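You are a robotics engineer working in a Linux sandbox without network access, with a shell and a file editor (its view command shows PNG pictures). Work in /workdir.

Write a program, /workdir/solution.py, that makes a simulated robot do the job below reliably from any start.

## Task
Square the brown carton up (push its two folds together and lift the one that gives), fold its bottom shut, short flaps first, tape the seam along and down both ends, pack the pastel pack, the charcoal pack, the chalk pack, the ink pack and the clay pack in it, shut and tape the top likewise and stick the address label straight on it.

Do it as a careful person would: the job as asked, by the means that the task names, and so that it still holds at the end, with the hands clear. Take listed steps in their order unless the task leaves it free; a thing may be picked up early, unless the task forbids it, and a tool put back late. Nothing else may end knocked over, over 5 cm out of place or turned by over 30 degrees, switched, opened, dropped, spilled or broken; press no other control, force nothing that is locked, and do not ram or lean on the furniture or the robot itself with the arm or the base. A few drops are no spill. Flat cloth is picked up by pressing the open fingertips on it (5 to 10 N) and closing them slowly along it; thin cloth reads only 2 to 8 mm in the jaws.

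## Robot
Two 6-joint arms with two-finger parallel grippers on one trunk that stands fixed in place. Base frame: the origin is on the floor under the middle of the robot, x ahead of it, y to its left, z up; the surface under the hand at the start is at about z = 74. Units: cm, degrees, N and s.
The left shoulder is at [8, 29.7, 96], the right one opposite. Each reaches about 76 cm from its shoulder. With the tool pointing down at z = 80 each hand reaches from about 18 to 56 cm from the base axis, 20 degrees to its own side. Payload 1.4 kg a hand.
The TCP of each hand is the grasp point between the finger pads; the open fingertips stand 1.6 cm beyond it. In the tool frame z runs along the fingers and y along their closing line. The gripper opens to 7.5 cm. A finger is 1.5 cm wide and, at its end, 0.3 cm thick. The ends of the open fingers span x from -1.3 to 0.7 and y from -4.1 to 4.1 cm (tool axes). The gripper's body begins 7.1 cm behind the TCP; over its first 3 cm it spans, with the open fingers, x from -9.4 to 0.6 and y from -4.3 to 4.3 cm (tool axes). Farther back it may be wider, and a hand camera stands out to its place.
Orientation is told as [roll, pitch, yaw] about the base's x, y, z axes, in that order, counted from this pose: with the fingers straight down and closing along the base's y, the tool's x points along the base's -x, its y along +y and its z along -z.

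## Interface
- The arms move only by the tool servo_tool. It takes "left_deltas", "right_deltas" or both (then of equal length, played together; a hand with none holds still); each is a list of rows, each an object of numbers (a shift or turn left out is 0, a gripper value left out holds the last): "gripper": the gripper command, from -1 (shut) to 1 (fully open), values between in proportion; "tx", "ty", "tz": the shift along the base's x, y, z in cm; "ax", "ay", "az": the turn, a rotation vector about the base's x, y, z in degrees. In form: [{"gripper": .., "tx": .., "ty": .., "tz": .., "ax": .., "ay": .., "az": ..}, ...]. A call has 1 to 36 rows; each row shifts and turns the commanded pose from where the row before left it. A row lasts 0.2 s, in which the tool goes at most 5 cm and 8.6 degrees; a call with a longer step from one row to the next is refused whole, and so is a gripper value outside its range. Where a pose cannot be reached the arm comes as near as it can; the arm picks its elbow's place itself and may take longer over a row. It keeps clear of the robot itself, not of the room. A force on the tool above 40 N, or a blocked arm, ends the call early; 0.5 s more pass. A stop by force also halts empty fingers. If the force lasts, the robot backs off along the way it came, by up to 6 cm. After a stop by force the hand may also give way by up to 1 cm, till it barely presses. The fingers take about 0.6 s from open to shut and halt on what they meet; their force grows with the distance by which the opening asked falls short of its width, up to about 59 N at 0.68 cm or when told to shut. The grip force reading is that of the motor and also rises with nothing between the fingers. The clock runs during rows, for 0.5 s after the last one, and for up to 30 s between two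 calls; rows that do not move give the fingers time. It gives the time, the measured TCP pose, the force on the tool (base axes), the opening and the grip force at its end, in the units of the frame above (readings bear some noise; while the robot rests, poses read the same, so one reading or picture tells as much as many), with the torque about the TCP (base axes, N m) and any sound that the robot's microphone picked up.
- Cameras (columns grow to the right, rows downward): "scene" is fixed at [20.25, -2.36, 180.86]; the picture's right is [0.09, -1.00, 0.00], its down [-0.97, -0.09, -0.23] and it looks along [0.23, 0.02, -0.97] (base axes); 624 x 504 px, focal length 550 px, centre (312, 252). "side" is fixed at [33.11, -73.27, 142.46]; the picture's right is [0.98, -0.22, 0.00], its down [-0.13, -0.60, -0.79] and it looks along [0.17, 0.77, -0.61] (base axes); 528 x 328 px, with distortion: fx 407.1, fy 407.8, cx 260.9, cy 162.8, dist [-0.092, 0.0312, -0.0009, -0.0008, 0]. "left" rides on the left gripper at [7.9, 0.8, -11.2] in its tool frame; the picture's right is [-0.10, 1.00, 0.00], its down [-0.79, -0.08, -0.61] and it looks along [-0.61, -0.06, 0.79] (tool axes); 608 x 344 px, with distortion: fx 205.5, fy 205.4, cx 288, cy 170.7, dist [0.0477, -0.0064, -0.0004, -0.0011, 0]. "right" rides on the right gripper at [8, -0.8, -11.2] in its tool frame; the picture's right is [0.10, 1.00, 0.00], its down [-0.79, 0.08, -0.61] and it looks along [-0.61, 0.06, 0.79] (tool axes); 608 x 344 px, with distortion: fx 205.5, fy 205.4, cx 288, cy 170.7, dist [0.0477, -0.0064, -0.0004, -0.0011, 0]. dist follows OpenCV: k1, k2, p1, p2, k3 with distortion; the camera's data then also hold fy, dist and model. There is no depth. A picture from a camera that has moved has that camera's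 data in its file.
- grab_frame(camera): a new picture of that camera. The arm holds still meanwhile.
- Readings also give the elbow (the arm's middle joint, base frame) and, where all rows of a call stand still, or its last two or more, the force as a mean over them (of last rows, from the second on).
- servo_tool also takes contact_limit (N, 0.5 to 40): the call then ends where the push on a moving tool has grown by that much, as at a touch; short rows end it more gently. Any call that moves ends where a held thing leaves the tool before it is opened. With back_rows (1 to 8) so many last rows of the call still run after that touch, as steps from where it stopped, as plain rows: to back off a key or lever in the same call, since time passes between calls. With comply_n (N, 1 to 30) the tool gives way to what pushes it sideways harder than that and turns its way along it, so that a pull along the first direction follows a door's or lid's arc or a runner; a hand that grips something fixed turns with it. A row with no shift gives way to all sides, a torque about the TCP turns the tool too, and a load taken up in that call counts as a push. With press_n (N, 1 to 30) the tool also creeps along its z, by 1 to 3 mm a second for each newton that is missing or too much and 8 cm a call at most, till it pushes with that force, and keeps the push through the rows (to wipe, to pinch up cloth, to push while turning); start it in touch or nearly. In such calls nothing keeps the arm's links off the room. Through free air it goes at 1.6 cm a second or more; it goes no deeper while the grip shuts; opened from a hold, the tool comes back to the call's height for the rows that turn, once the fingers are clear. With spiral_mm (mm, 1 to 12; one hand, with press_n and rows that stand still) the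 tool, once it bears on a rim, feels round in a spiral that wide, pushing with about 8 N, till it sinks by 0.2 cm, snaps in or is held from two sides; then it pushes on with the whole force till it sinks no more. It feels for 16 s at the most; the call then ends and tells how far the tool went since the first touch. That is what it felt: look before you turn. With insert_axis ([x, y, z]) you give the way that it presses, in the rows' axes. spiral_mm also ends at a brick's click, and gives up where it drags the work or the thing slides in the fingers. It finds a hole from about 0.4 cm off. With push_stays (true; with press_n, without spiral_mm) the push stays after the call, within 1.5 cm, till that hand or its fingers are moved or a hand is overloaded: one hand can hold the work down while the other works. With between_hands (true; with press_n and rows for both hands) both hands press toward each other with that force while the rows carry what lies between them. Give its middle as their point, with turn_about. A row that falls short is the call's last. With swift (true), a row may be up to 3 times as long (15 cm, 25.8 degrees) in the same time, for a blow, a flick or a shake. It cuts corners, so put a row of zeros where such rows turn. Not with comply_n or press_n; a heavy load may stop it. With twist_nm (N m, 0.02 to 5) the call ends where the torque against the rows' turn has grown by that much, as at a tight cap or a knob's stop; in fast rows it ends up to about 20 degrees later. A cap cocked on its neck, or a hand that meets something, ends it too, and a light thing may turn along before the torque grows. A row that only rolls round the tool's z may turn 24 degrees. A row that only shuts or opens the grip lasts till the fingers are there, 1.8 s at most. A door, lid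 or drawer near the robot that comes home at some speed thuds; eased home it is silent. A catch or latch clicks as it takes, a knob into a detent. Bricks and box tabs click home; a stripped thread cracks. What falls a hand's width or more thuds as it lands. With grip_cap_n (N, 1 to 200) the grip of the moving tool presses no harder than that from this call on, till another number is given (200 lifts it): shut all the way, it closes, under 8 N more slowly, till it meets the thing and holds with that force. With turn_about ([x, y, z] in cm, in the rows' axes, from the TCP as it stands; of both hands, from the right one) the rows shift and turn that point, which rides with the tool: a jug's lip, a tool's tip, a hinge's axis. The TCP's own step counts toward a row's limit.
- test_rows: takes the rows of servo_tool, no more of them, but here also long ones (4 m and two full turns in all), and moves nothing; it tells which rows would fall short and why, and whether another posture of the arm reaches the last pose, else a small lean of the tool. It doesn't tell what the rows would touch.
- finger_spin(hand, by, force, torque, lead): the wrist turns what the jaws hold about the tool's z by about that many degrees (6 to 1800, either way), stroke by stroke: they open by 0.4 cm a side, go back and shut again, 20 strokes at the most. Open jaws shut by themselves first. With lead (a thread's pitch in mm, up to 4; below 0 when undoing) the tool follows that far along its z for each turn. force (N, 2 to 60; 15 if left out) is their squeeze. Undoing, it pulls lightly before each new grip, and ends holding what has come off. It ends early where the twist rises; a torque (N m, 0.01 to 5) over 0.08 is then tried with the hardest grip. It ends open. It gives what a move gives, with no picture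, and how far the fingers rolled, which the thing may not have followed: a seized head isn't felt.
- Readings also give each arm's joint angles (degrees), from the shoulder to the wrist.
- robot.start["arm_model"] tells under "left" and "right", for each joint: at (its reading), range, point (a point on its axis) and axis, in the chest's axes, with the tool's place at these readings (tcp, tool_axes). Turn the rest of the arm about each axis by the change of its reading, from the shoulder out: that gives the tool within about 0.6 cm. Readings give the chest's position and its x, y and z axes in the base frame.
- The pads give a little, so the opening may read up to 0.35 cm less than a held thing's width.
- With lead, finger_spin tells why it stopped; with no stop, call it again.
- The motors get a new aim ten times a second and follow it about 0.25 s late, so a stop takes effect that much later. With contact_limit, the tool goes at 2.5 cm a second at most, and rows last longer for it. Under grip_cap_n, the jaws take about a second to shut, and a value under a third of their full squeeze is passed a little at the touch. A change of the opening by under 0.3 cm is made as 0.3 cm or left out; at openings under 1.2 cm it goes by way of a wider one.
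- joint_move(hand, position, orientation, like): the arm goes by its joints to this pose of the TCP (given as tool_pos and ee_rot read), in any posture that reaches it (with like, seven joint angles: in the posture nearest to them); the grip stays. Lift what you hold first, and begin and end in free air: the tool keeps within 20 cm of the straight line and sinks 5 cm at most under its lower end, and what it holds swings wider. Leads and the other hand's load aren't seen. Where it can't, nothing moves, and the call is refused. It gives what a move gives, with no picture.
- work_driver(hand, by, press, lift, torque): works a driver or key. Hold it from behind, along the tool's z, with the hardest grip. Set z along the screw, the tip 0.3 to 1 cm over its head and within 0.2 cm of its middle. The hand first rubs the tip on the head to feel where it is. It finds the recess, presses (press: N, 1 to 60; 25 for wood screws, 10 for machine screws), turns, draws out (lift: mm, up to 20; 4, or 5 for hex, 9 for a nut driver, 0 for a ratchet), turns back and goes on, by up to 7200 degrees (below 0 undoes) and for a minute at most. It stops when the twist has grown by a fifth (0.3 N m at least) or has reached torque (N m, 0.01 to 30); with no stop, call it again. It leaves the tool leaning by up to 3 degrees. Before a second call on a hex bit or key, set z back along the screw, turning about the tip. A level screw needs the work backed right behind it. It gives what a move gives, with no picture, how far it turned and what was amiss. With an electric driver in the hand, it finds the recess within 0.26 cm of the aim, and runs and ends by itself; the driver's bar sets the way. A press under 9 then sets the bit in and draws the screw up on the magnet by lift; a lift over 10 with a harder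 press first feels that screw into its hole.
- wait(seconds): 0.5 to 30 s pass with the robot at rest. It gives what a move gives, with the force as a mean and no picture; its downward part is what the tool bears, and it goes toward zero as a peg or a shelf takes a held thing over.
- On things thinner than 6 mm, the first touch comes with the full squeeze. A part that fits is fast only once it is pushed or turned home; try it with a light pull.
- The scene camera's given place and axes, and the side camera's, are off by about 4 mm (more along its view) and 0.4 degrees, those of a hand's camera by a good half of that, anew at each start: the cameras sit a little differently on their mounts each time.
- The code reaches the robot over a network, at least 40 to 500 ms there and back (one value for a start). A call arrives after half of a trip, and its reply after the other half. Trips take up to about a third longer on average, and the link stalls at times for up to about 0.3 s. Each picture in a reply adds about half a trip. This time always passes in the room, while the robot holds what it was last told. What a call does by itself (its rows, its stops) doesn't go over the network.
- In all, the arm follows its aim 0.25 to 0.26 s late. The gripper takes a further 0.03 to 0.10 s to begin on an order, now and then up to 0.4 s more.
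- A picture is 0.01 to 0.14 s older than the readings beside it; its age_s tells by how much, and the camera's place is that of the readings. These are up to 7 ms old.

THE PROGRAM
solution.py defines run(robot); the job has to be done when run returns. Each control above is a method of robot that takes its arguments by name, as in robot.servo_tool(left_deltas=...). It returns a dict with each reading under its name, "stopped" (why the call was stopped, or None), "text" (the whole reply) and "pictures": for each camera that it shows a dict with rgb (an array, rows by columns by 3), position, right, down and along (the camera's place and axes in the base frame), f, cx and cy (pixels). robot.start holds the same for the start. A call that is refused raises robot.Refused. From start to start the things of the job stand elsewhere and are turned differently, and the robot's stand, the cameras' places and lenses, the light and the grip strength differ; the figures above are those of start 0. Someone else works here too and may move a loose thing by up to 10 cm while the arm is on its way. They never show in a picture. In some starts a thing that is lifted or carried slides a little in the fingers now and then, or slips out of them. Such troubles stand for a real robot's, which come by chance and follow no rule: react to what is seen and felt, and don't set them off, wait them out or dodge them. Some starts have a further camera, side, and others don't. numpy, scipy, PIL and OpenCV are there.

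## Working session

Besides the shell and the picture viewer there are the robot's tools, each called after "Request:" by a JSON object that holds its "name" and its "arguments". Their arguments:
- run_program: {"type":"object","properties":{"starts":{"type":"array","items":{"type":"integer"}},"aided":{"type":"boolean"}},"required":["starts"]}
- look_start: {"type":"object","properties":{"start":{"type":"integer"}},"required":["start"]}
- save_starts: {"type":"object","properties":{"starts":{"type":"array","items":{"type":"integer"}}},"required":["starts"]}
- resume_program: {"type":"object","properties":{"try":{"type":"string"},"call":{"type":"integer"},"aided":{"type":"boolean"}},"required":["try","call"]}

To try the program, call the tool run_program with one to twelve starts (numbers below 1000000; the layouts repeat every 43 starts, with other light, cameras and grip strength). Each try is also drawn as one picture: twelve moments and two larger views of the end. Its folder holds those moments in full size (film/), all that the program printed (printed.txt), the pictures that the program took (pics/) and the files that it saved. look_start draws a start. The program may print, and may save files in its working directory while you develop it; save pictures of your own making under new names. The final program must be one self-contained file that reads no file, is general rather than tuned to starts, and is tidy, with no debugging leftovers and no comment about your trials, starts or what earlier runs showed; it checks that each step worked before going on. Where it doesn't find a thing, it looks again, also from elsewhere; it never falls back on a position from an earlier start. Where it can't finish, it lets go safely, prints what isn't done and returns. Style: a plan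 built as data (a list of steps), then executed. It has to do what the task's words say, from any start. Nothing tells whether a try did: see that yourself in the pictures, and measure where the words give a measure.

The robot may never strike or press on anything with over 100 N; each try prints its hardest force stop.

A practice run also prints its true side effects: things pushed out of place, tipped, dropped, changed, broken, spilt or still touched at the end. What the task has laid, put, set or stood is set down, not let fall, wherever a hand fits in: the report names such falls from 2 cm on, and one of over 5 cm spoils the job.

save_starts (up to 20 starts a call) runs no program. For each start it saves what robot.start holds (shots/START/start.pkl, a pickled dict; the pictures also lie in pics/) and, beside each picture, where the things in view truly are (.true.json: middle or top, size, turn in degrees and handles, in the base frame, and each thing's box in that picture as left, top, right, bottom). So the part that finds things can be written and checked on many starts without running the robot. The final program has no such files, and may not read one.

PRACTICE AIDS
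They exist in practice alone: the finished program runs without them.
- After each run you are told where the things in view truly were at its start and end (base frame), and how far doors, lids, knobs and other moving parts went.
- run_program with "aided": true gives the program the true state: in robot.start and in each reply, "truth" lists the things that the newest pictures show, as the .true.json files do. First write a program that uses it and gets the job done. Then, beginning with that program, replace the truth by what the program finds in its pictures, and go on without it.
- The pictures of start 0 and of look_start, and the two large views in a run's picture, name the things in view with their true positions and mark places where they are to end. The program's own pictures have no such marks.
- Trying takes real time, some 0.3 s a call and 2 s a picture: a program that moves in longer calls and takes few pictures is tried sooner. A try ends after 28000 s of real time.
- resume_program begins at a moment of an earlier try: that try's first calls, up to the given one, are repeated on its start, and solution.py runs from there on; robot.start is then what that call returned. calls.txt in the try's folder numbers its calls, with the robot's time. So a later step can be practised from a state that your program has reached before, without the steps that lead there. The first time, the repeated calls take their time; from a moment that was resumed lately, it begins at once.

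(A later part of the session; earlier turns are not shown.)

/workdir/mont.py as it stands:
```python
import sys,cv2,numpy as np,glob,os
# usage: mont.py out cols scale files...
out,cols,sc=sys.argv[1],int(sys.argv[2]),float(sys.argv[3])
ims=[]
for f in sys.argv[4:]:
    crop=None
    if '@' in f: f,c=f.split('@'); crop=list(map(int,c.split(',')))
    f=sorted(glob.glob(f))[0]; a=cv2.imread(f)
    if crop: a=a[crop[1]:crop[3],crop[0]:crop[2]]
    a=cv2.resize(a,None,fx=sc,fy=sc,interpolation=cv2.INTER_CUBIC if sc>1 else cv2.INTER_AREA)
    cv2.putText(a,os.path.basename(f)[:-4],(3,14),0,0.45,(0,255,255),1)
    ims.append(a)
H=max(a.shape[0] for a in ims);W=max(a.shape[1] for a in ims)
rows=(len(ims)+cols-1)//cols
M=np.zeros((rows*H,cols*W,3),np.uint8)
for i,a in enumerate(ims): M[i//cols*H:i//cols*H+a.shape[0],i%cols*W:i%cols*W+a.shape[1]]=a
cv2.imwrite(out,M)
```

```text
truly, at the start (base frame, cm): brown carton middle [41.6, 5.3, 74.2], turned -80.0 degrees; pastel pack middle [29.8, 34.6, 75.2], turned -113.0 degrees; brown carton inside top [37.2, 4.5, 81.8], turned -80.0 degrees; charcoal pack middle [45.8, 36.0, 75.1], turned -137.0 degrees; chalk pack middle [44.2, 25.3, 75.4], turned -110.0 degrees; ink pack middle [55.3, 30.8, 76.0], turned 15.0 degrees; clay pack middle [58.5, 20.0, 75.2], turned 50.0 degrees; address label middle [63.5, -19.7, 81.5], turned -94.0 degrees; red tape gun middle [40.5, -31.5, 76.9], turned 3.0 degrees; brown carton left bottom flap middle [32.6, 7.2, 74.8], turned to 0.0 degrees (shut 90.0, open 0.0); yellow t-shirt middle [48.1, -52.8, 77.2], its own corners (two of the hem, then the upper outer ends) [[48.9, -64.4, 74.2], [51.4, -50.5, 74.1], [43.4, -51.8, 74.1], [50.9, -56.8, 76.3]], the middle of its top edge [47.1,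 -60.8, 77.8], 20% lying open; brown carton left wall middle [40.9, 8.7, 74.8], turned to 2.0 degrees (shut 90.0, open 0.0); brown carton front bottom flap middle [32.8, 3.7, 74.2], turned to 0.0 degrees (shut 90.0, open 0.0); brown carton left top flap middle [49.3, 10.3, 74.8], turned to 0.0 degrees (shut 90.0, open 0.0); brown carton right bottom flap middle [36.6, -14.5, 74.4], turned to -0.0 degrees (shut 90.0, open 0.0); brown carton front top flap middle [50.3, 6.9, 74.2], turned to 0.0 degrees (shut 90.0, open 0.0)
truly, at the end (base frame, cm): brown carton middle [32.7, 0.3, 79.2], turned 81.0 degrees; pastel pack middle [43.1, -1.0, 75.9], turned 170.0 degrees; charcoal pack middle [36.9, -0.2, 75.8], turned 174.0 degrees; chalk pack middle [37.0, 0.0, 78.4], turned -99.0 degrees; ink pack middle [44.1, -1.2, 79.1], turned 170.0 degrees; clay pack middle [36.8, 0.2, 81.0], turned 81.0 degrees; address label middle [37.8, -0.2, 84.5], turned -11.0 degrees; brown carton front top flap middle [36.4, -0.3, 84.3], turned to 90.8 degrees (shut 90.0, open 0.0); brown carton right top flap middle [41.5, 6.5, 83.5], turned to 96.8 degrees (shut 90.0, open 0.0); brown carton right wall middle [42.1, 10.2, 79.2], turned to 89.5 degrees (shut 90.0, open 0.0); brown carton front bottom flap middle [36.4, -0.3, 74.2], turned to 90.0 degrees (shut 90.0, open 0.0); brown carton left top flap middle [39.1, -8.1, 83.3], turned to 99.4 degrees (shut 90.0, open 0.0); brown carton back top flap middle [44.1, -1.4, 84.3], turned to 90.7 degrees (shut 90.0, open 0.0); brown carton right bottom flap middle [41.5, 6.5, 74.5], turned to 89.7 degrees (shut 90.0, open 0.0); brown carton left wall middle [38.5, -11.9, 79.2], turned to 89.5 degrees (shut 90.0, open 0.0); red tape gun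 middle [39.8, -31.9, 76.9], turned 3.0 degrees
truly, parts that move: brown carton left bottom flap turns from 90 (shut) to 0 (open) degrees: 0 at the start, 0 to 166.3 on the way, 89.7 at the end; brown carton left wall turns from 90 (shut) to 0 (open) degrees: 2 at the start, 2 to 135 on the way, 89.5 at the end; brown carton front bottom flap turns from 90 (shut) to 0 (open) degrees: 0 at the start, -13.3 to 90.8 on the way, 90 at the end; brown carton left top flap turns from 90 (shut) to 0 (open) degrees: 0 at the start, -1.4 to 168.5 on the way, 99.4 at the end; brown carton right bottom flap turns from 90 (shut) to 0 (open) degrees: -0 at the start, -2.2 to 163.4 on the way, 89.7 at the end; brown carton front top flap turns from 90 (shut) to 0 (open) degrees: 0 at the start, -1.5 to 91 on the way, 90.8 at the end; brown carton back bottom flap turns from 90 (shut) to 0 (open) degrees: 0 at the start, -1 to 90.8 on the way, 90 at the end; brown carton right wall turns from 90 (shut) to 0 (open) degrees: 2 at the start, 2 to 92.5 on the way, 89.5 at the end
Could not check the bottom's tape: the tape does not cover the seam
The carton is packed, taped and labelled.

start 136: the program ran to its end; ended at 1407 s after 834 calls; force stops 1, the hardest at 109 N; side effects: none; picture: runs/151_start136/film.png
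truly, at the start (base frame, cm): brown carton middle [39.1, 5.5, 74.2], turned -94.0 degrees; pastel pack middle [32.9, 24.0, 75.2], turned 72.0 degrees; brown carton inside top [34.7, 5.8, 81.8], turned -94.0 degrees; charcoal pack middle [49.1, 24.5, 75.1], turned -175.0 degrees; chalk pack middle [62.3, 28.7, 75.4], turned -6.0 degrees; ink pack middle [41.4, 35.8, 76.0], turned -29.0 degrees; clay pack middle [61.5, 14.7, 75.2], turned -25.0 degrees; address label middle [63.0, -21.6, 81.5], turned -92.0 degrees; brown carton back bottom flap middle [29.1, -8.8, 75.1], turned to 0.0 degrees (shut 90.0, open 0.0); brown carton right bottom flap middle [29.2, -12.4, 74.4], turned to -0.0 degrees (shut 90.0, open 0.0); brown carton front bottom flap middle [30.2, 6.1, 74.2], turned to 0.0 degrees (shut 90.0, open 0.0); brown carton back wall middle [38.0, -9.5, 75.1], turned to 178.0 degrees (shut 90.0, open 0.0); brown carton left bottom flap middle [30.9, 9.6, 74.8], turned to 0.0 degrees (shut 90.0, open 0.0); brown carton right wall middle [37.7, -13.0, 74.4], turned to 2.0 degrees (shut 90.0, open 0.0); brown carton left wall middle [39.4, 9.0, 74.8], turned to 2.0 degrees (shut 90.0, open 0.0); brown carton back top flap middle [46.8, -10.2, 75.1], turned to 0.0 degrees (shut 90.0, open 0.0)
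truly, at the end (base frame, cm): brown carton middle [33.9, 1.6, 79.2], turned 81.0 degrees; address label middle [39.8, 0.4, 84.5], turned -11.0 degrees; brown carton front top flap middle [37.7, 1.0, 84.3], turned to 90.4 degrees (shut 90.0, open 0.0); brown carton right top flap middle [42.6, 7.6, 83.8], turned to 92.1 degrees (shut 90.0, open 0.0); brown carton right wall middle [43.3, 11.4, 79.2], turned to 90.4 degrees (shut 90.0, open 0.0); brown carton left top flap middle [40.4, -6.9, 83.8], turned to 91.9 degrees (shut 90.0, open 0.0); brown carton front bottom flap middle [37.7, 1.0, 74.2], turned to 90.0 degrees (shut 90.0, open 0.0); brown carton back top flap middle [45.3, -0.3, 84.3], turned to 90.4 degrees (shut 90.0, open 0.0); brown carton right bottom flap middle [42.6, 7.6, 74.5], turned to 89.7 degrees (shut 90.0, open 0.0); brown carton left wall middle [39.7, -10.7, 79.2], turned to 90.4 degrees (shut 90.0, open 0.0); yellow t-shirt middle [48.1, -52.9, 77.2], its own corners (two of the hem, then the upper outer ends) [[48.9, -64.4, 74.2], [51.4, -50.5, 74.1], [43.4, -51.8, 74.1], [50.9, -56.8, 76.3]], the middle of its top edge [47.0, -60.9, 77.8], 20% lying open; red tape gun middle [41.8, -27.8, 76.9], turned 3.0 degrees; brown carton back bottom flap middle [45.3, -0.3, 74.2], turned to 90.0 degrees (shut 90.0, open 0.0); brown carton back wall middle [49.1, -0.9, 79.2], turned to 89.6 degrees (shut 90.0, open 0.0)
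truly, parts that move: brown carton back bottom flap turns from 90 (shut) to 0 (open) degrees: 0 at the start, -0.2 to 90.7 on the way, 90 at the end; brown carton right bottom flap turns from 90 (shut) to 0 (open) degrees: -0 at the start, -1.9 to 166.4 on the way, 89.7 at the end; brown carton front bottom flap turns from 90 (shut) to 0 (open) degrees: 0 at the start, -16.9 to 90.8 on the way, 90 at the end; brown carton back wall turns from 90 (shut) to 0 (open) degrees: 178 at the start, 45 to 178 on the way, 89.6 at the end; brown carton left bottom flap turns from 90 (shut) to 0 (open) degrees: 0 at the start, 0 to 161.4 on the way, 89.7 at the end; brown carton right wall turns from 90 (shut) to 0 (open) degrees: 2 at the start, 2 to 135 on the way, 90.4 at the end; brown carton left wall turns from 90 (shut) to 0 (open) degrees: 2 at the start, 2 to 135 on the way, 90.4 at the end; brown carton back top flap turns from 90 (shut) to 0 (open) degrees: 0 at the start, -2.7 to 90.5 on the way, 90.4 at the end
Could not pack the chalk pack: the move was stopped: stopped in row 4 (left hand): the force on the tool passed its limit at 109 N (the readings are from after the stop); the commanded pose is now the measured one
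The carton is packed, taped and labelled.

start 137: the program ran to its end; ended at 1503 s after 802 calls; force stops 0; side effects: none; picture: runs/151_start137/film.png
truly, at the start (base frame, cm): brown carton middle [33.0, 4.7, 74.2], turned -102.0 degrees; pastel pack middle [28.2, 24.6, 75.2], turned 89.0 degrees; brown carton inside top [28.6, 5.7, 81.8], turned -102.0 degrees; charcoal pack middle [24.1, 35.3, 75.1], turned 13.0 degrees; chalk pack middle [41.5, 24.2, 75.4], turned 131.0 degrees; ink pack middle [42.1, 35.1, 76.0], turned 126.0 degrees; clay pack middle [54.6, 28.8, 75.2], turned 15.0 degrees; address label middle [64.5, -21.6, 81.5], turned -66.0 degrees; brown carton back bottom flap middle [21.2, -8.1, 75.1], turned to 0.0 degrees (shut 90.0, open 0.0); brown carton back wall middle [29.9, -9.9, 75.1], turned to 178.0 degrees (shut 90.0, open 0.0); brown carton front bottom flap middle [24.3, 6.6, 74.2], turned to 0.0 degrees (shut 90.0, open 0.0); brown carton left bottom flap middle [25.4, 9.9, 74.8], turned to 0.0 degrees (shut 90.0, open 0.0); brown carton left wall middle [33.7, 8.2, 74.8], turned to 2.0 degrees (shut 90.0, open 0.0); brown carton back top flap middle [38.6, -11.8, 75.1], turned to 0.0 degrees (shut 90.0, open 0.0); brown carton front top flap middle [41.7, 2.9, 74.2], turned to 0.0 degrees (shut 90.0, open 0.0); brown carton left top flap middle [42.0, 6.4, 74.8], turned to 0.0 degrees (shut 90.0, open 0.0)
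truly, at the end (base frame, cm): brown carton middle [33.0, 1.7, 79.2], turned 78.0 degrees; pastel pack middle [43.2, -0.5, 75.9], turned -10.0 degrees; brown carton inside top [40.5, 0.0, 74.8], turned 78.0 degrees; charcoal pack middle [37.1, 0.4, 75.8], turned -10.0 degrees; chalk pack middle [37.3, 1.0, 78.4], turned 78.0 degrees; ink pack middle [44.5, -0.2, 79.1], turned -11.0 degrees; clay pack middle [37.3, 0.9, 81.0], turned -103.0 degrees; address label middle [38.4, 0.3, 84.6], turned -13.0 degrees; brown carton front top flap middle [36.8, 0.9, 84.2], turned to 91.0 degrees (shut 90.0, open 0.0); brown carton right top flap middle [42.1, 7.3, 83.1], turned to 101.7 degrees (shut 90.0, open 0.0); brown carton left top flap middle [39.0, -7.3, 83.3], turned to 99.7 degrees (shut 90.0, open 0.0); brown carton front bottom flap middle [36.8, 0.9, 74.2], turned to 90.0 degrees (shut 90.0, open 0.0); brown carton right wall middle [42.9, 10.9, 79.2], turned to 90.3 degrees (shut 90.0, open 0.0); brown carton back top flap middle [44.3, -0.9, 84.3], turned to 90.6 degrees (shut 90.0, open 0.0); yellow t-shirt middle [43.1, -52.8, 77.2], its own corners (two of the hem, then the upper outer ends) [[43.9, -64.4, 74.2], [46.4, -50.5, 74.1], [38.4, -51.8, 74.1], [45.9, -56.8, 76.3]], the middle of its top edge [42.0, -60.8, 77.8], 21% lying open; red tape gun middle [39.3, -34.5, 76.9], turned -1.0 degrees
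truly, parts that move: brown carton back bottom flap turns from 90 (shut) to 0 (open) degrees: 0 at the start, -1.3 to 90.9 on the way, 90 at the end; brown carton back wall turns from 90 (shut) to 0 (open) degrees: 178 at the start, 45 to 178 on the way, 89.7 at the end; brown carton front bottom flap turns from 90 (shut) to 0 (open) degrees: 0 at the start, -13.8 to 90.9 on the way, 90 at the end; brown carton left bottom flap turns from 90 (shut) to 0 (open) degrees: 0 at the start, 0 to 162.2 on the way, 89.7 at the end; brown carton left wall turns from 90 (shut) to 0 (open) degrees: 2 at the start, 2 to 135 on the way, 90.3 at the end; brown carton back top flap turns from 90 (shut) to 0 (open) degrees: 0 at the start, -1.7 to 90.9 on the way, 90.6 at the end; brown carton front top flap turns from 90 (shut) to 0 (open) degrees: 0 at the start, -1.1 to 91.3 on the way, 91 at the end; brown carton left top flap turns from 90 (shut) to 0 (open) degrees: 0 at the start, -1.2 to 168.3 on the way, 99.7 at the end
Could not lay the gun ready: the move was stopped: stopped in row 7 (right hand): the held thing left the tool; the commanded pose is now the measured one
The carton is packed, taped and labelled.

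start 138: the program ran to its end; ended at 1620 s after 843 calls; force stops 1, the hardest at 40 N; side effects: none; picture: runs/151_start138/film.png
truly, at the start (base frame, cm): brown carton middle [33.3, 9.1, 74.2], turned -77.0 degrees; pastel pack middle [32.4, 29.3, 75.2], turned -70.0 degrees; brown carton inside top [29.0, 8.1, 81.8], turned -77.0 degrees; charcoal pack middle [29.6, 38.7, 75.1], turned 110.0 degrees; chalk pack middle [44.5, 30.6, 75.4], turned -113.0 degrees; ink pack middle [66.1, 26.0, 76.0], turned 81.0 degrees; clay pack middle [62.5, 10.9, 75.2], turned 157.0 degrees; address label middle [73.6, -19.0, 81.5], turned -115.0 degrees; brown carton back bottom flap middle [28.1, -7.6, 75.1], turned to 0.0 degrees (shut 90.0, open 0.0); brown carton right bottom flap middle [29.3, -10.9, 74.4], turned to -0.0 degrees (shut 90.0, open 0.0); brown carton back wall middle [36.8, -5.5, 75.1], turned to 178.0 degrees (shut 90.0, open 0.0); brown carton front bottom flap middle [24.7, 7.0, 74.2], turned to 0.0 degrees (shut 90.0, open 0.0); brown carton right wall middle [37.6, -8.9, 74.4], turned to 2.0 degrees (shut 90.0, open 0.0); brown carton left bottom flap middle [24.2, 10.5, 74.8], turned to 0.0 degrees (shut 90.0, open 0.0); brown carton left wall middle [32.5, 12.5, 74.8], turned to 2.0 degrees (shut 90.0, open 0.0); brown carton back top flap middle [45.4, -3.5, 75.1], turned to 0.0 degrees (shut 90.0, open 0.0)
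truly, at the end (base frame, cm): brown carton middle [32.4, 1.3, 79.2], turned 76.0 degrees; pastel pack middle [43.1, -1.4, 75.9], turned 168.0 degrees; brown carton inside top [39.8, -0.6, 74.8], turned 76.0 degrees; charcoal pack middle [36.9, -0.6, 75.8], turned -14.0 degrees; chalk pack middle [36.6, 0.4, 78.4], turned -104.0 degrees; ink pack middle [43.8, -0.8, 79.1], turned -13.0 degrees; clay pack middle [36.1, 0.9, 80.9], turned -104.0 degrees; address label middle [38.2, 0.0, 84.5], turned -14.0 degrees; brown carton front top flap middle [36.1, 0.4, 84.3], turned to 90.3 degrees (shut 90.0, open 0.0); brown carton right top flap middle [41.8, 6.9, 83.8], turned to 92.4 degrees (shut 90.0, open 0.0); brown carton left top flap middle [38.0, -7.4, 83.8], turned to 92.3 degrees (shut 90.0, open 0.0); brown carton front bottom flap middle [36.1, 0.4, 74.2], turned to 90.0 degrees (shut 90.0, open 0.0); brown carton right wall middle [42.6, 10.6, 79.2], turned to 87.4 degrees (shut 90.0, open 0.0); brown carton back top flap middle [43.7, -0.9, 84.3], turned to 90.3 degrees (shut 90.0, open 0.0); brown carton left wall middle [37.3, -11.1, 79.2], turned to 87.4 degrees (shut 90.0, open 0.0); brown carton right bottom flap middle [41.8, 6.9, 74.5], turned to 89.7 degrees (shut 90.0, open 0.0)
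truly, parts that move: brown carton back bottom flap turns from 90 (shut) to 0 (open) degrees: 0 at the start, -1.3 to 90.5 on the way, 90 at the end; brown carton right bottom flap turns from 90 (shut) to 0 (open) degrees: -0 at the start, -3 to 162.7 on the way, 89.7 at the end; brown carton back wall turns from 90 (shut) to 0 (open) degrees: 178 at the start, 45 to 178 on the way, 92.6 at the end; brown carton front bottom flap turns from 90 (shut) to 0 (open) degrees: 0 at the start, -14.8 to 90.6 on the way, 90 at the end; brown carton right wall turns from 90 (shut) to 0 (open) degrees: 2 at the start, 2 to 107.8 on the way, 87.4 at the end; brown carton left bottom flap turns from 90 (shut) to 0 (open) degrees: 0 at the start, 0 to 165 on the way, 89.7 at the end; brown carton left wall turns from 90 (shut) to 0 (open) degrees: 2 at the start, 2 to 135 on the way, 87.4 at the end; brown carton back top flap turns from 90 (shut) to 0 (open) degrees: 0 at the start, -1.1 to 90.4 on the way, 90.3 at the end
Could not square the carton up: the move was stopped: stopped in row 3 (left hand): the force on the tool passed its limit at 40 N (the readings are from after the stop); the commanded pose is now the measured one
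The carton is packed, taped and labelled.

start 139: the program ran to its end; ended at 1438 s after 842 calls; force stops 0; side effects: none; picture: runs/151_start139/film.png
truly, at the start (base frame, cm): brown carton middle [50.5, 10.5, 74.2], turned -90.0 degrees; pastel pack middle [45.5, 27.9, 75.2], turned -41.0 degrees; brown carton inside top [46.0, 10.5, 81.8], turned -90.0 degrees; charcoal pack middle [39.3, 36.5, 75.1], turned 92.0 degrees; chalk pack middle [70.9, 8.3, 75.4], turned -44.0 degrees; ink pack middle [67.8, 23.8, 76.0], turned 157.0 degrees; clay pack middle [72.0, 36.3, 75.2], turned 91.0 degrees; address label middle [74.5, -16.0, 81.5], turned -90.0 degrees; brown carton back bottom flap middle [41.6, -4.5, 75.1], turned to 0.0 degrees (shut 90.0, open 0.0); brown carton right bottom flap middle [42.0, -8.0, 74.4], turned to -0.0 degrees (shut 90.0, open 0.0); brown carton left bottom flap middle [42.0, 14.0, 74.8], turned to 0.0 degrees (shut 90.0, open 0.0); brown carton back wall middle [50.5, -4.5, 75.1], turned to 178.0 degrees (shut 90.0, open 0.0); brown carton right wall middle [50.5, -8.0, 74.4], turned to 2.0 degrees (shut 90.0, open 0.0); brown carton front bottom flap middle [41.6, 10.5, 74.2], turned to 0.0 degrees (shut 90.0, open 0.0); brown carton left wall middle [50.5, 14.0, 74.8], turned to 2.0 degrees (shut 90.0, open 0.0); brown carton left top flap middle [59.0, 14.0, 74.8], turned to 0.0 degrees (shut 90.0, open 0.0)
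truly, at the end (base frame, cm): brown carton middle [35.0, 0.2, 79.2], turned 78.0 degrees; address label middle [40.1, -0.6, 84.5], turned -12.0 degrees; brown carton front top flap middle [38.8, -0.6, 84.3], turned to 90.3 degrees (shut 90.0, open 0.0); brown carton right top flap middle [44.3, 6.2, 83.3], turned to 98.6 degrees (shut 90.0, open 0.0); brown carton left top flap middle [41.0, -8.3, 83.8], turned to 91.2 degrees (shut 90.0, open 0.0); brown carton front bottom flap middle [38.8, -0.6, 74.2], turned to 90.0 degrees (shut 90.0, open 0.0); brown carton right wall middle [44.9, 9.9, 79.2], turned to 87.4 degrees (shut 90.0, open 0.0); brown carton back top flap middle [46.5, -1.5, 84.3], turned to 90.3 degrees (shut 90.0, open 0.0); brown carton right bottom flap middle [44.3, 6.1, 74.5], turned to 89.7 degrees (shut 90.0, open 0.0); brown carton left wall middle [40.4, -12.0, 79.2], turned to 87.4 degrees (shut 90.0, open 0.0)
truly, parts that move: brown carton back bottom flap turns from 90 (shut) to 0 (open) degrees: 0 at the start, -1.7 to 90.6 on the way, 90 at the end; brown carton right bottom flap turns from 90 (shut) to 0 (open) degrees: -0 at the start, -2.1 to 167.9 on the way, 89.7 at the end; brown carton left bottom flap turns from 90 (shut) to 0 (open) degrees: 0 at the start, 0 to 166.5 on the way, 89.8 at the end; brown carton back wall turns from 90 (shut) to 0 (open) degrees: 178 at the start, 45 to 178 on the way, 92.6 at the end; brown carton right wall turns from 90 (shut) to 0 (open) degrees: 2 at the start, 2 to 98.1 on the way, 87.4 at the end; brown carton front bottom flap turns from 90 (shut) to 0 (open) degrees: 0 at the start, -13 to 90.8 on the way, 90 at the end; brown carton left wall turns from 90 (shut) to 0 (open) degrees: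 2 at the start, 2 to 135 on the way, 87.4 at the end; brown carton left top flap turns from 90 (shut) to 0 (open) degrees: 0 at the start, -1.4 to 155 on the way, 91.2 at the end
Could not pack the charcoal pack: the move was stopped: stopped in row 11 (left hand): the held thing left the tool; the commanded pose is now the measured one
The carton is packed, taped and labelled.

start 140: the program ran to its end; ended at 1268 s after 780 calls; force stops 0; side effects: none; picture: runs/151_start140/film.png
truly, at the start (base frame, cm): brown carton middle [38.4, 6.7, 74.2], turned -86.0 degrees; pastel pack middle [31.5, 28.0, 75.2], turned -15.0 degrees; brown carton inside top [33.9, 6.3, 81.8], turned -86.0 degrees; charcoal pack middle [62.4, 36.3, 75.1], turned -53.0 degrees; chalk pack middle [42.4, 31.6, 75.4], turned -114.0 degrees; ink pack middle [37.9, 42.0, 76.0], turned 98.0 degrees; clay pack middle [58.3, 21.2, 75.2], turned -64.0 degrees; address label middle [73.9, -13.1, 81.5], turned -82.0 degrees; brown carton front bottom flap middle [29.5, 6.0, 74.2], turned to 0.0 degrees (shut 90.0, open 0.0); brown carton back bottom flap middle [30.7, -9.0, 75.1], turned to 0.0 degrees (shut 90.0, open 0.0); brown carton left bottom flap middle [29.6, 9.5, 74.8], turned to 0.0 degrees (shut 90.0, open 0.0); brown carton back wall middle [39.5, -8.3, 75.1], turned to 178.0 degrees (shut 90.0, open 0.0); brown carton left wall middle [38.1, 10.2, 74.8], turned to 2.0 degrees (shut 90.0, open 0.0); brown carton front top flap middle [47.2, 7.4, 74.2], turned to 0.0 degrees (shut 90.0, open 0.0); brown carton back top flap middle [48.4, -7.6, 75.1], turned to 0.0 degrees (shut 90.0, open 0.0); brown carton left top flap middle [46.6, 10.8, 74.8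], turned to 0.0 degrees (shut 90.0, open 0.0)
truly, at the end (base frame, cm): brown carton middle [32.2, 0.5, 79.2], turned 77.0 degrees; pastel pack middle [43.0, -1.0, 75.9], turned 171.0 degrees; brown carton inside top [39.7, -1.2, 74.8], turned 77.0 degrees; charcoal pack middle [37.3, -0.4, 75.8], turned 165.0 degrees; chalk pack middle [36.8, -0.3, 78.4], turned -104.0 degrees; ink pack middle [43.7, -2.1, 79.1], turned -15.0 degrees; clay pack middle [36.0, 0.2, 80.9], turned -103.0 degrees; address label middle [37.1, -0.8, 84.5], turned -14.0 degrees; brown carton front top flap middle [36.0, -0.4, 84.3], turned to 90.3 degrees (shut 90.0, open 0.0); brown carton right top flap middle [41.6, 6.2, 83.9], turned to 90.9 degrees (shut 90.0, open 0.0); brown carton left top flap middle [37.9, -8.1, 83.6], turned to 94.9 degrees (shut 90.0, open 0.0); brown carton front bottom flap middle [36.0, -0.4, 74.2], turned to 90.0 degrees (shut 90.0, open 0.0); brown carton right wall middle [42.4, 10.0, 79.2], turned to 87.4 degrees (shut 90.0, open 0.0); brown carton back top flap middle [43.6, -1.5, 84.3], turned to 90.2 degrees (shut 90.0, open 0.0); brown carton right bottom flap middle [41.6, 6.2, 74.5], turned to 89.7 degrees (shut 90.0, open 0.0); brown carton left wall middle [37.2, -11.8, 79.2], turned to 87.4 degrees (shut 90.0, open 0.0)
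truly, parts that move: brown carton front bottom flap turns from 90 (shut) to 0 (open) degrees: 0 at the start, -14.7 to 90.6 on the way, 90 at the end; brown carton back bottom flap turns from 90 (shut) to 0 (open) degrees: 0 at the start, -2.6 to 90.5 on the way, 90 at the end; brown carton left bottom flap turns from 90 (shut) to 0 (open) degrees: 0 at the start, 0 to 166.3 on the way, 89.7 at the end; brown carton back wall turns from 90 (shut) to 0 (open) degrees: 178 at the start, 45 to 178 on the way, 92.6 at the end; brown carton left wall turns from 90 (shut) to 0 (open) degrees: 2 at the start, 2 to 135 on the way, 87.4 at the end; brown carton front top flap turns from 90 (shut) to 0 (open) degrees: 0 at the start, -1.1 to 90.5 on the way, 90.3 at the end; brown carton back top flap turns from 90 (shut) to 0 (open) degrees: 0 at the start, -4.6 to 90.4 on the way, 90.2 at the end; brown carton left top flap turns from 90 (shut) to 0 (open) degrees: 0 at the start, -1.2 to 162.3 on the way, 94.9 at the end
The carton is packed, taped and labelled.
```

```bash
cd /workdir && cp -r parts parts_151 && ls runs/151_start136/film; ls runs/151_start136/pics | grep png | tr '\n' ' ' | sed 's/.png//g' | cut -c1-2600; echo; awk 'NR>=335 && NR<=500 {printf "%s:%s:%s ", $1,$2,substr($4,1,1)}' runs/151_start136/calls.txt; cat dev/t1.py | head -20
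```

```text
00_0s.png
01_536s.png
02_827s.png
03_984s.png
04_1079s.png
05_1122s.png
06_1246s.png
07_1270s.png
08_1284s.png
09_1304s.png
10_1382s.png
11_1407s.png
000_left 000_right 000_scene 000_side 004_scene 007_left 009_left 012_left 014_left 017_left 019_left 022_left 024_left 027_scene 029_right 032_right 034_right 037_right 039_right 042_right 044_right 047_right 049_scene 050_scene 052_right 066_scene 070_scene 086_scene 117_scene 119_scene 127_scene 128_scene 130_scene 177_scene 180_scene 186_scene 188_scene 190_scene 207_scene 209_scene 228_scene 229_scene 232_scene 233_side 235_right 237_right 246_scene 248_scene 258_scene 259_scene 261_scene 262_scene 276_scene 283_scene 285_scene 287_scene 318_scene 321_scene 327_scene 329_scene 332_scene 338_scene 340_scene 342_scene 344_left 346_right 347_scene 348_scene 351_scene 363_scene 365_left 367_right 368_scene 369_scene 371_left 375_left 378_scene 379_left 390_scene 391_scene 392_scene 393_scene 395_left 402_left 405_scene 406_left 423_scene 424_scene 425_scene 426_scene 428_left 430_left 437_left 440_scene 461_scene 462_scene 464_left 466_left 473_left 476_scene 487_scene 488_scene 489_scene 490_scene 492_left 496_left 499_scene 500_left 511_scene 512_scene 513_scene 514_scene 516_left 518_left 526_left 528_left 530_left 536_left 539_left 541_left 548_left 551_scene 562_scene 563_scene 564_scene 566_scene 606_scene 609_scene 615_scene 617_scene 619_scene 635_scene 637_scene 655_scene 658_scene 664_scene 666_scene 668_scene 670_scene 671_scene 674_scene 676_right 683_scene 685_scene 694_scene 695_scene 697_scene 698_scene 720_scene 727_scene 729_scene 731_scene 760_scene 763_scene 769_scene 771_scene 774_scene 780_scene 782_scene 784_scene 786_scene 788_left 790_right 791_scene 792_scene 793_scene 795_scene 803_scene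 805_scene 809_scene 819_scene 820_scene 854_scene 855_scene 856_scene 858_right 870_scene 

335:578.8:g 336:579.4:g 337:583.8:s 338:583.8:g 339:585.6:s 340:587.4:s 341:590.0:s 342:590.0:g 343:592.1:s 344:596.5:s 345:596.6:g 346:597.1:g 347:599.0:s 348:600.3:s 349:601.3:s 350:604.3:s 351:605.3:s 352:606.7:s 353:608.3:s 354:610.9:s 355:612.4:s 356:615.5:s 357:615.7:g 358:616.4:g 359:617.5:g 360:618.1:g 361:628.1:s 362:628.2:g 363:631.0:s 364:632.0:s 365:633.0:s 366:634.7:s 367:635.7:s 368:638.9:s 369:639.0:g 370:641.0:s 371:646.0:s 372:646.0:g 373:646.7:g 374:648.5:s 375:649.9:s 376:651.0:s 377:654.0:s 378:655.0:s 379:656.4:s 380:659.0:s 381:660.0:s 382:661.1:s 383:664.1:s 384:665.1:s 385:666.5:s 386:668.1:s 387:670.6:s 388:672.2:s 389:675.1:s 390:675.1:g 391:675.8:g 392:677.6:g 393:678.2:g 394:682.2:s 395:682.2:g 396:685.4:s 397:685.4:g 398:687.4:s 399:688.4:s 400:689.4:s 401:691.1:s 402:692.1:s 403:694.9:s 404:695.2:g 405:697.6:s 406:703.0:s 407:703.1:g 408:705.5:s 409:706.9:s 410:707.8:s 411:709.8:s 412:711.0:s 413:712.5:s 414:713.3:s 415:715.7:s 416:717.3:s 417:720.9:s 418:722.0:s 419:723.0:j 420:724.4:s 421:727.0:s 422:728.5:s 423:729.9:s 424:734.4:s 425:735.4:j 426:740.8:s 427:740.9:g 428:741.6:g 429:748.7:s 430:748.8:g 431:752.4:s 432:752.5:g 433:754.5:s 434:755.5:s 435:756.5:s 436:758.2:s 437:759.2:s 438:761.8:s 439:761.9:g 440:763.9:s 441:769.6:s 442:769.6:g 443:771.9:s 444:773.3:s 445:774.4:s 446:776.6:s 447:777.6:s 448:778.9:s 449:780.3:s 450:782.2:s 451:783.8:s 452:787.0:s 453:787.0:g 454:787.7:g 455:788.8:g 456:789.5:g 457:793.9:s 458:794.0:g 459:795.7:s 460:797.5:s 461:800.6:s 462:800.7:g 463:802.4:s 464:808.9:s 465:809.0:g 466:809.6:g 467:811.9:s 468:813.3:s 469:814.5:s 470:816.7:s 471:817.7:s 472:819.1:s 473:820.6:s 474:822.2:s 475:823.8:s 476:827.2:s 477:827.2:g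 478:827.8:g 479:828.5:g 480:829.1:g 481:834.5:s 482:834.6:g 483:838.6:s 484:838.6:g 485:840.5:s 486:841.5:s 487:843.9:s 488:845.5:s 489:846.6:s 490:847.8:s 491:850.0:s 492:850.1:g 493:854.5:s 494:854.6:g 495:860.9:s 496:860.9:g 497:862.6:s 498:863.6:s 499:865.8:s 500:866.9:s from dv import *
import json
def pic(f):
    P=json.load(open(f[:-4]+'.json')); P['rgb']=cv2.imread(f)[...,::-1].copy(); return P
if __name__=='__main__':
  for n in '534_scene 538_scene 539_side 541_left 547_left 566_left 568_scene 569_scene 570_side 573_left 576_scene 577_side 584_left 587_scene'.split():
    v=View(pic('/workdir/runs/148_start121/pics/%s.png'%n))
    print(n, find_pack(v,'ink',lambda s:True), [s.round(1) for s in v.spots(78,4,'blue')][:3])
```

```bash
cd /workdir && P=runs/151_start136/pics; python3 mont.py v/m.png 3 1.0 $P/391_scene.png $P/405_scene.png $P/406_left.png $P/423_scene.png $P/440_scene.png $P/437_left.png $P/461_scene.png $P/464_left.png $P/487_scene.png; cat $P/461_scene.json | head -c 600; head -5 runs/151_start136/calls.txt
```

```text
{"position": [56.11, 0.58, 178.87], "right": [0.8667, 0.4989, 0.0], "down": [0.4958, -0.8614, -0.1101], "along": [-0.0549, 0.0954, -0.9939], "f": 476.9, "cx": 312.0, "cy": 252.0, "age_s": 0.034}1 3.2 s servo_tool
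2 6.8 s servo_tool
3 6.9 s grab_frame
4 21.6 s servo_tool
5 21.6 s grab_frame
```

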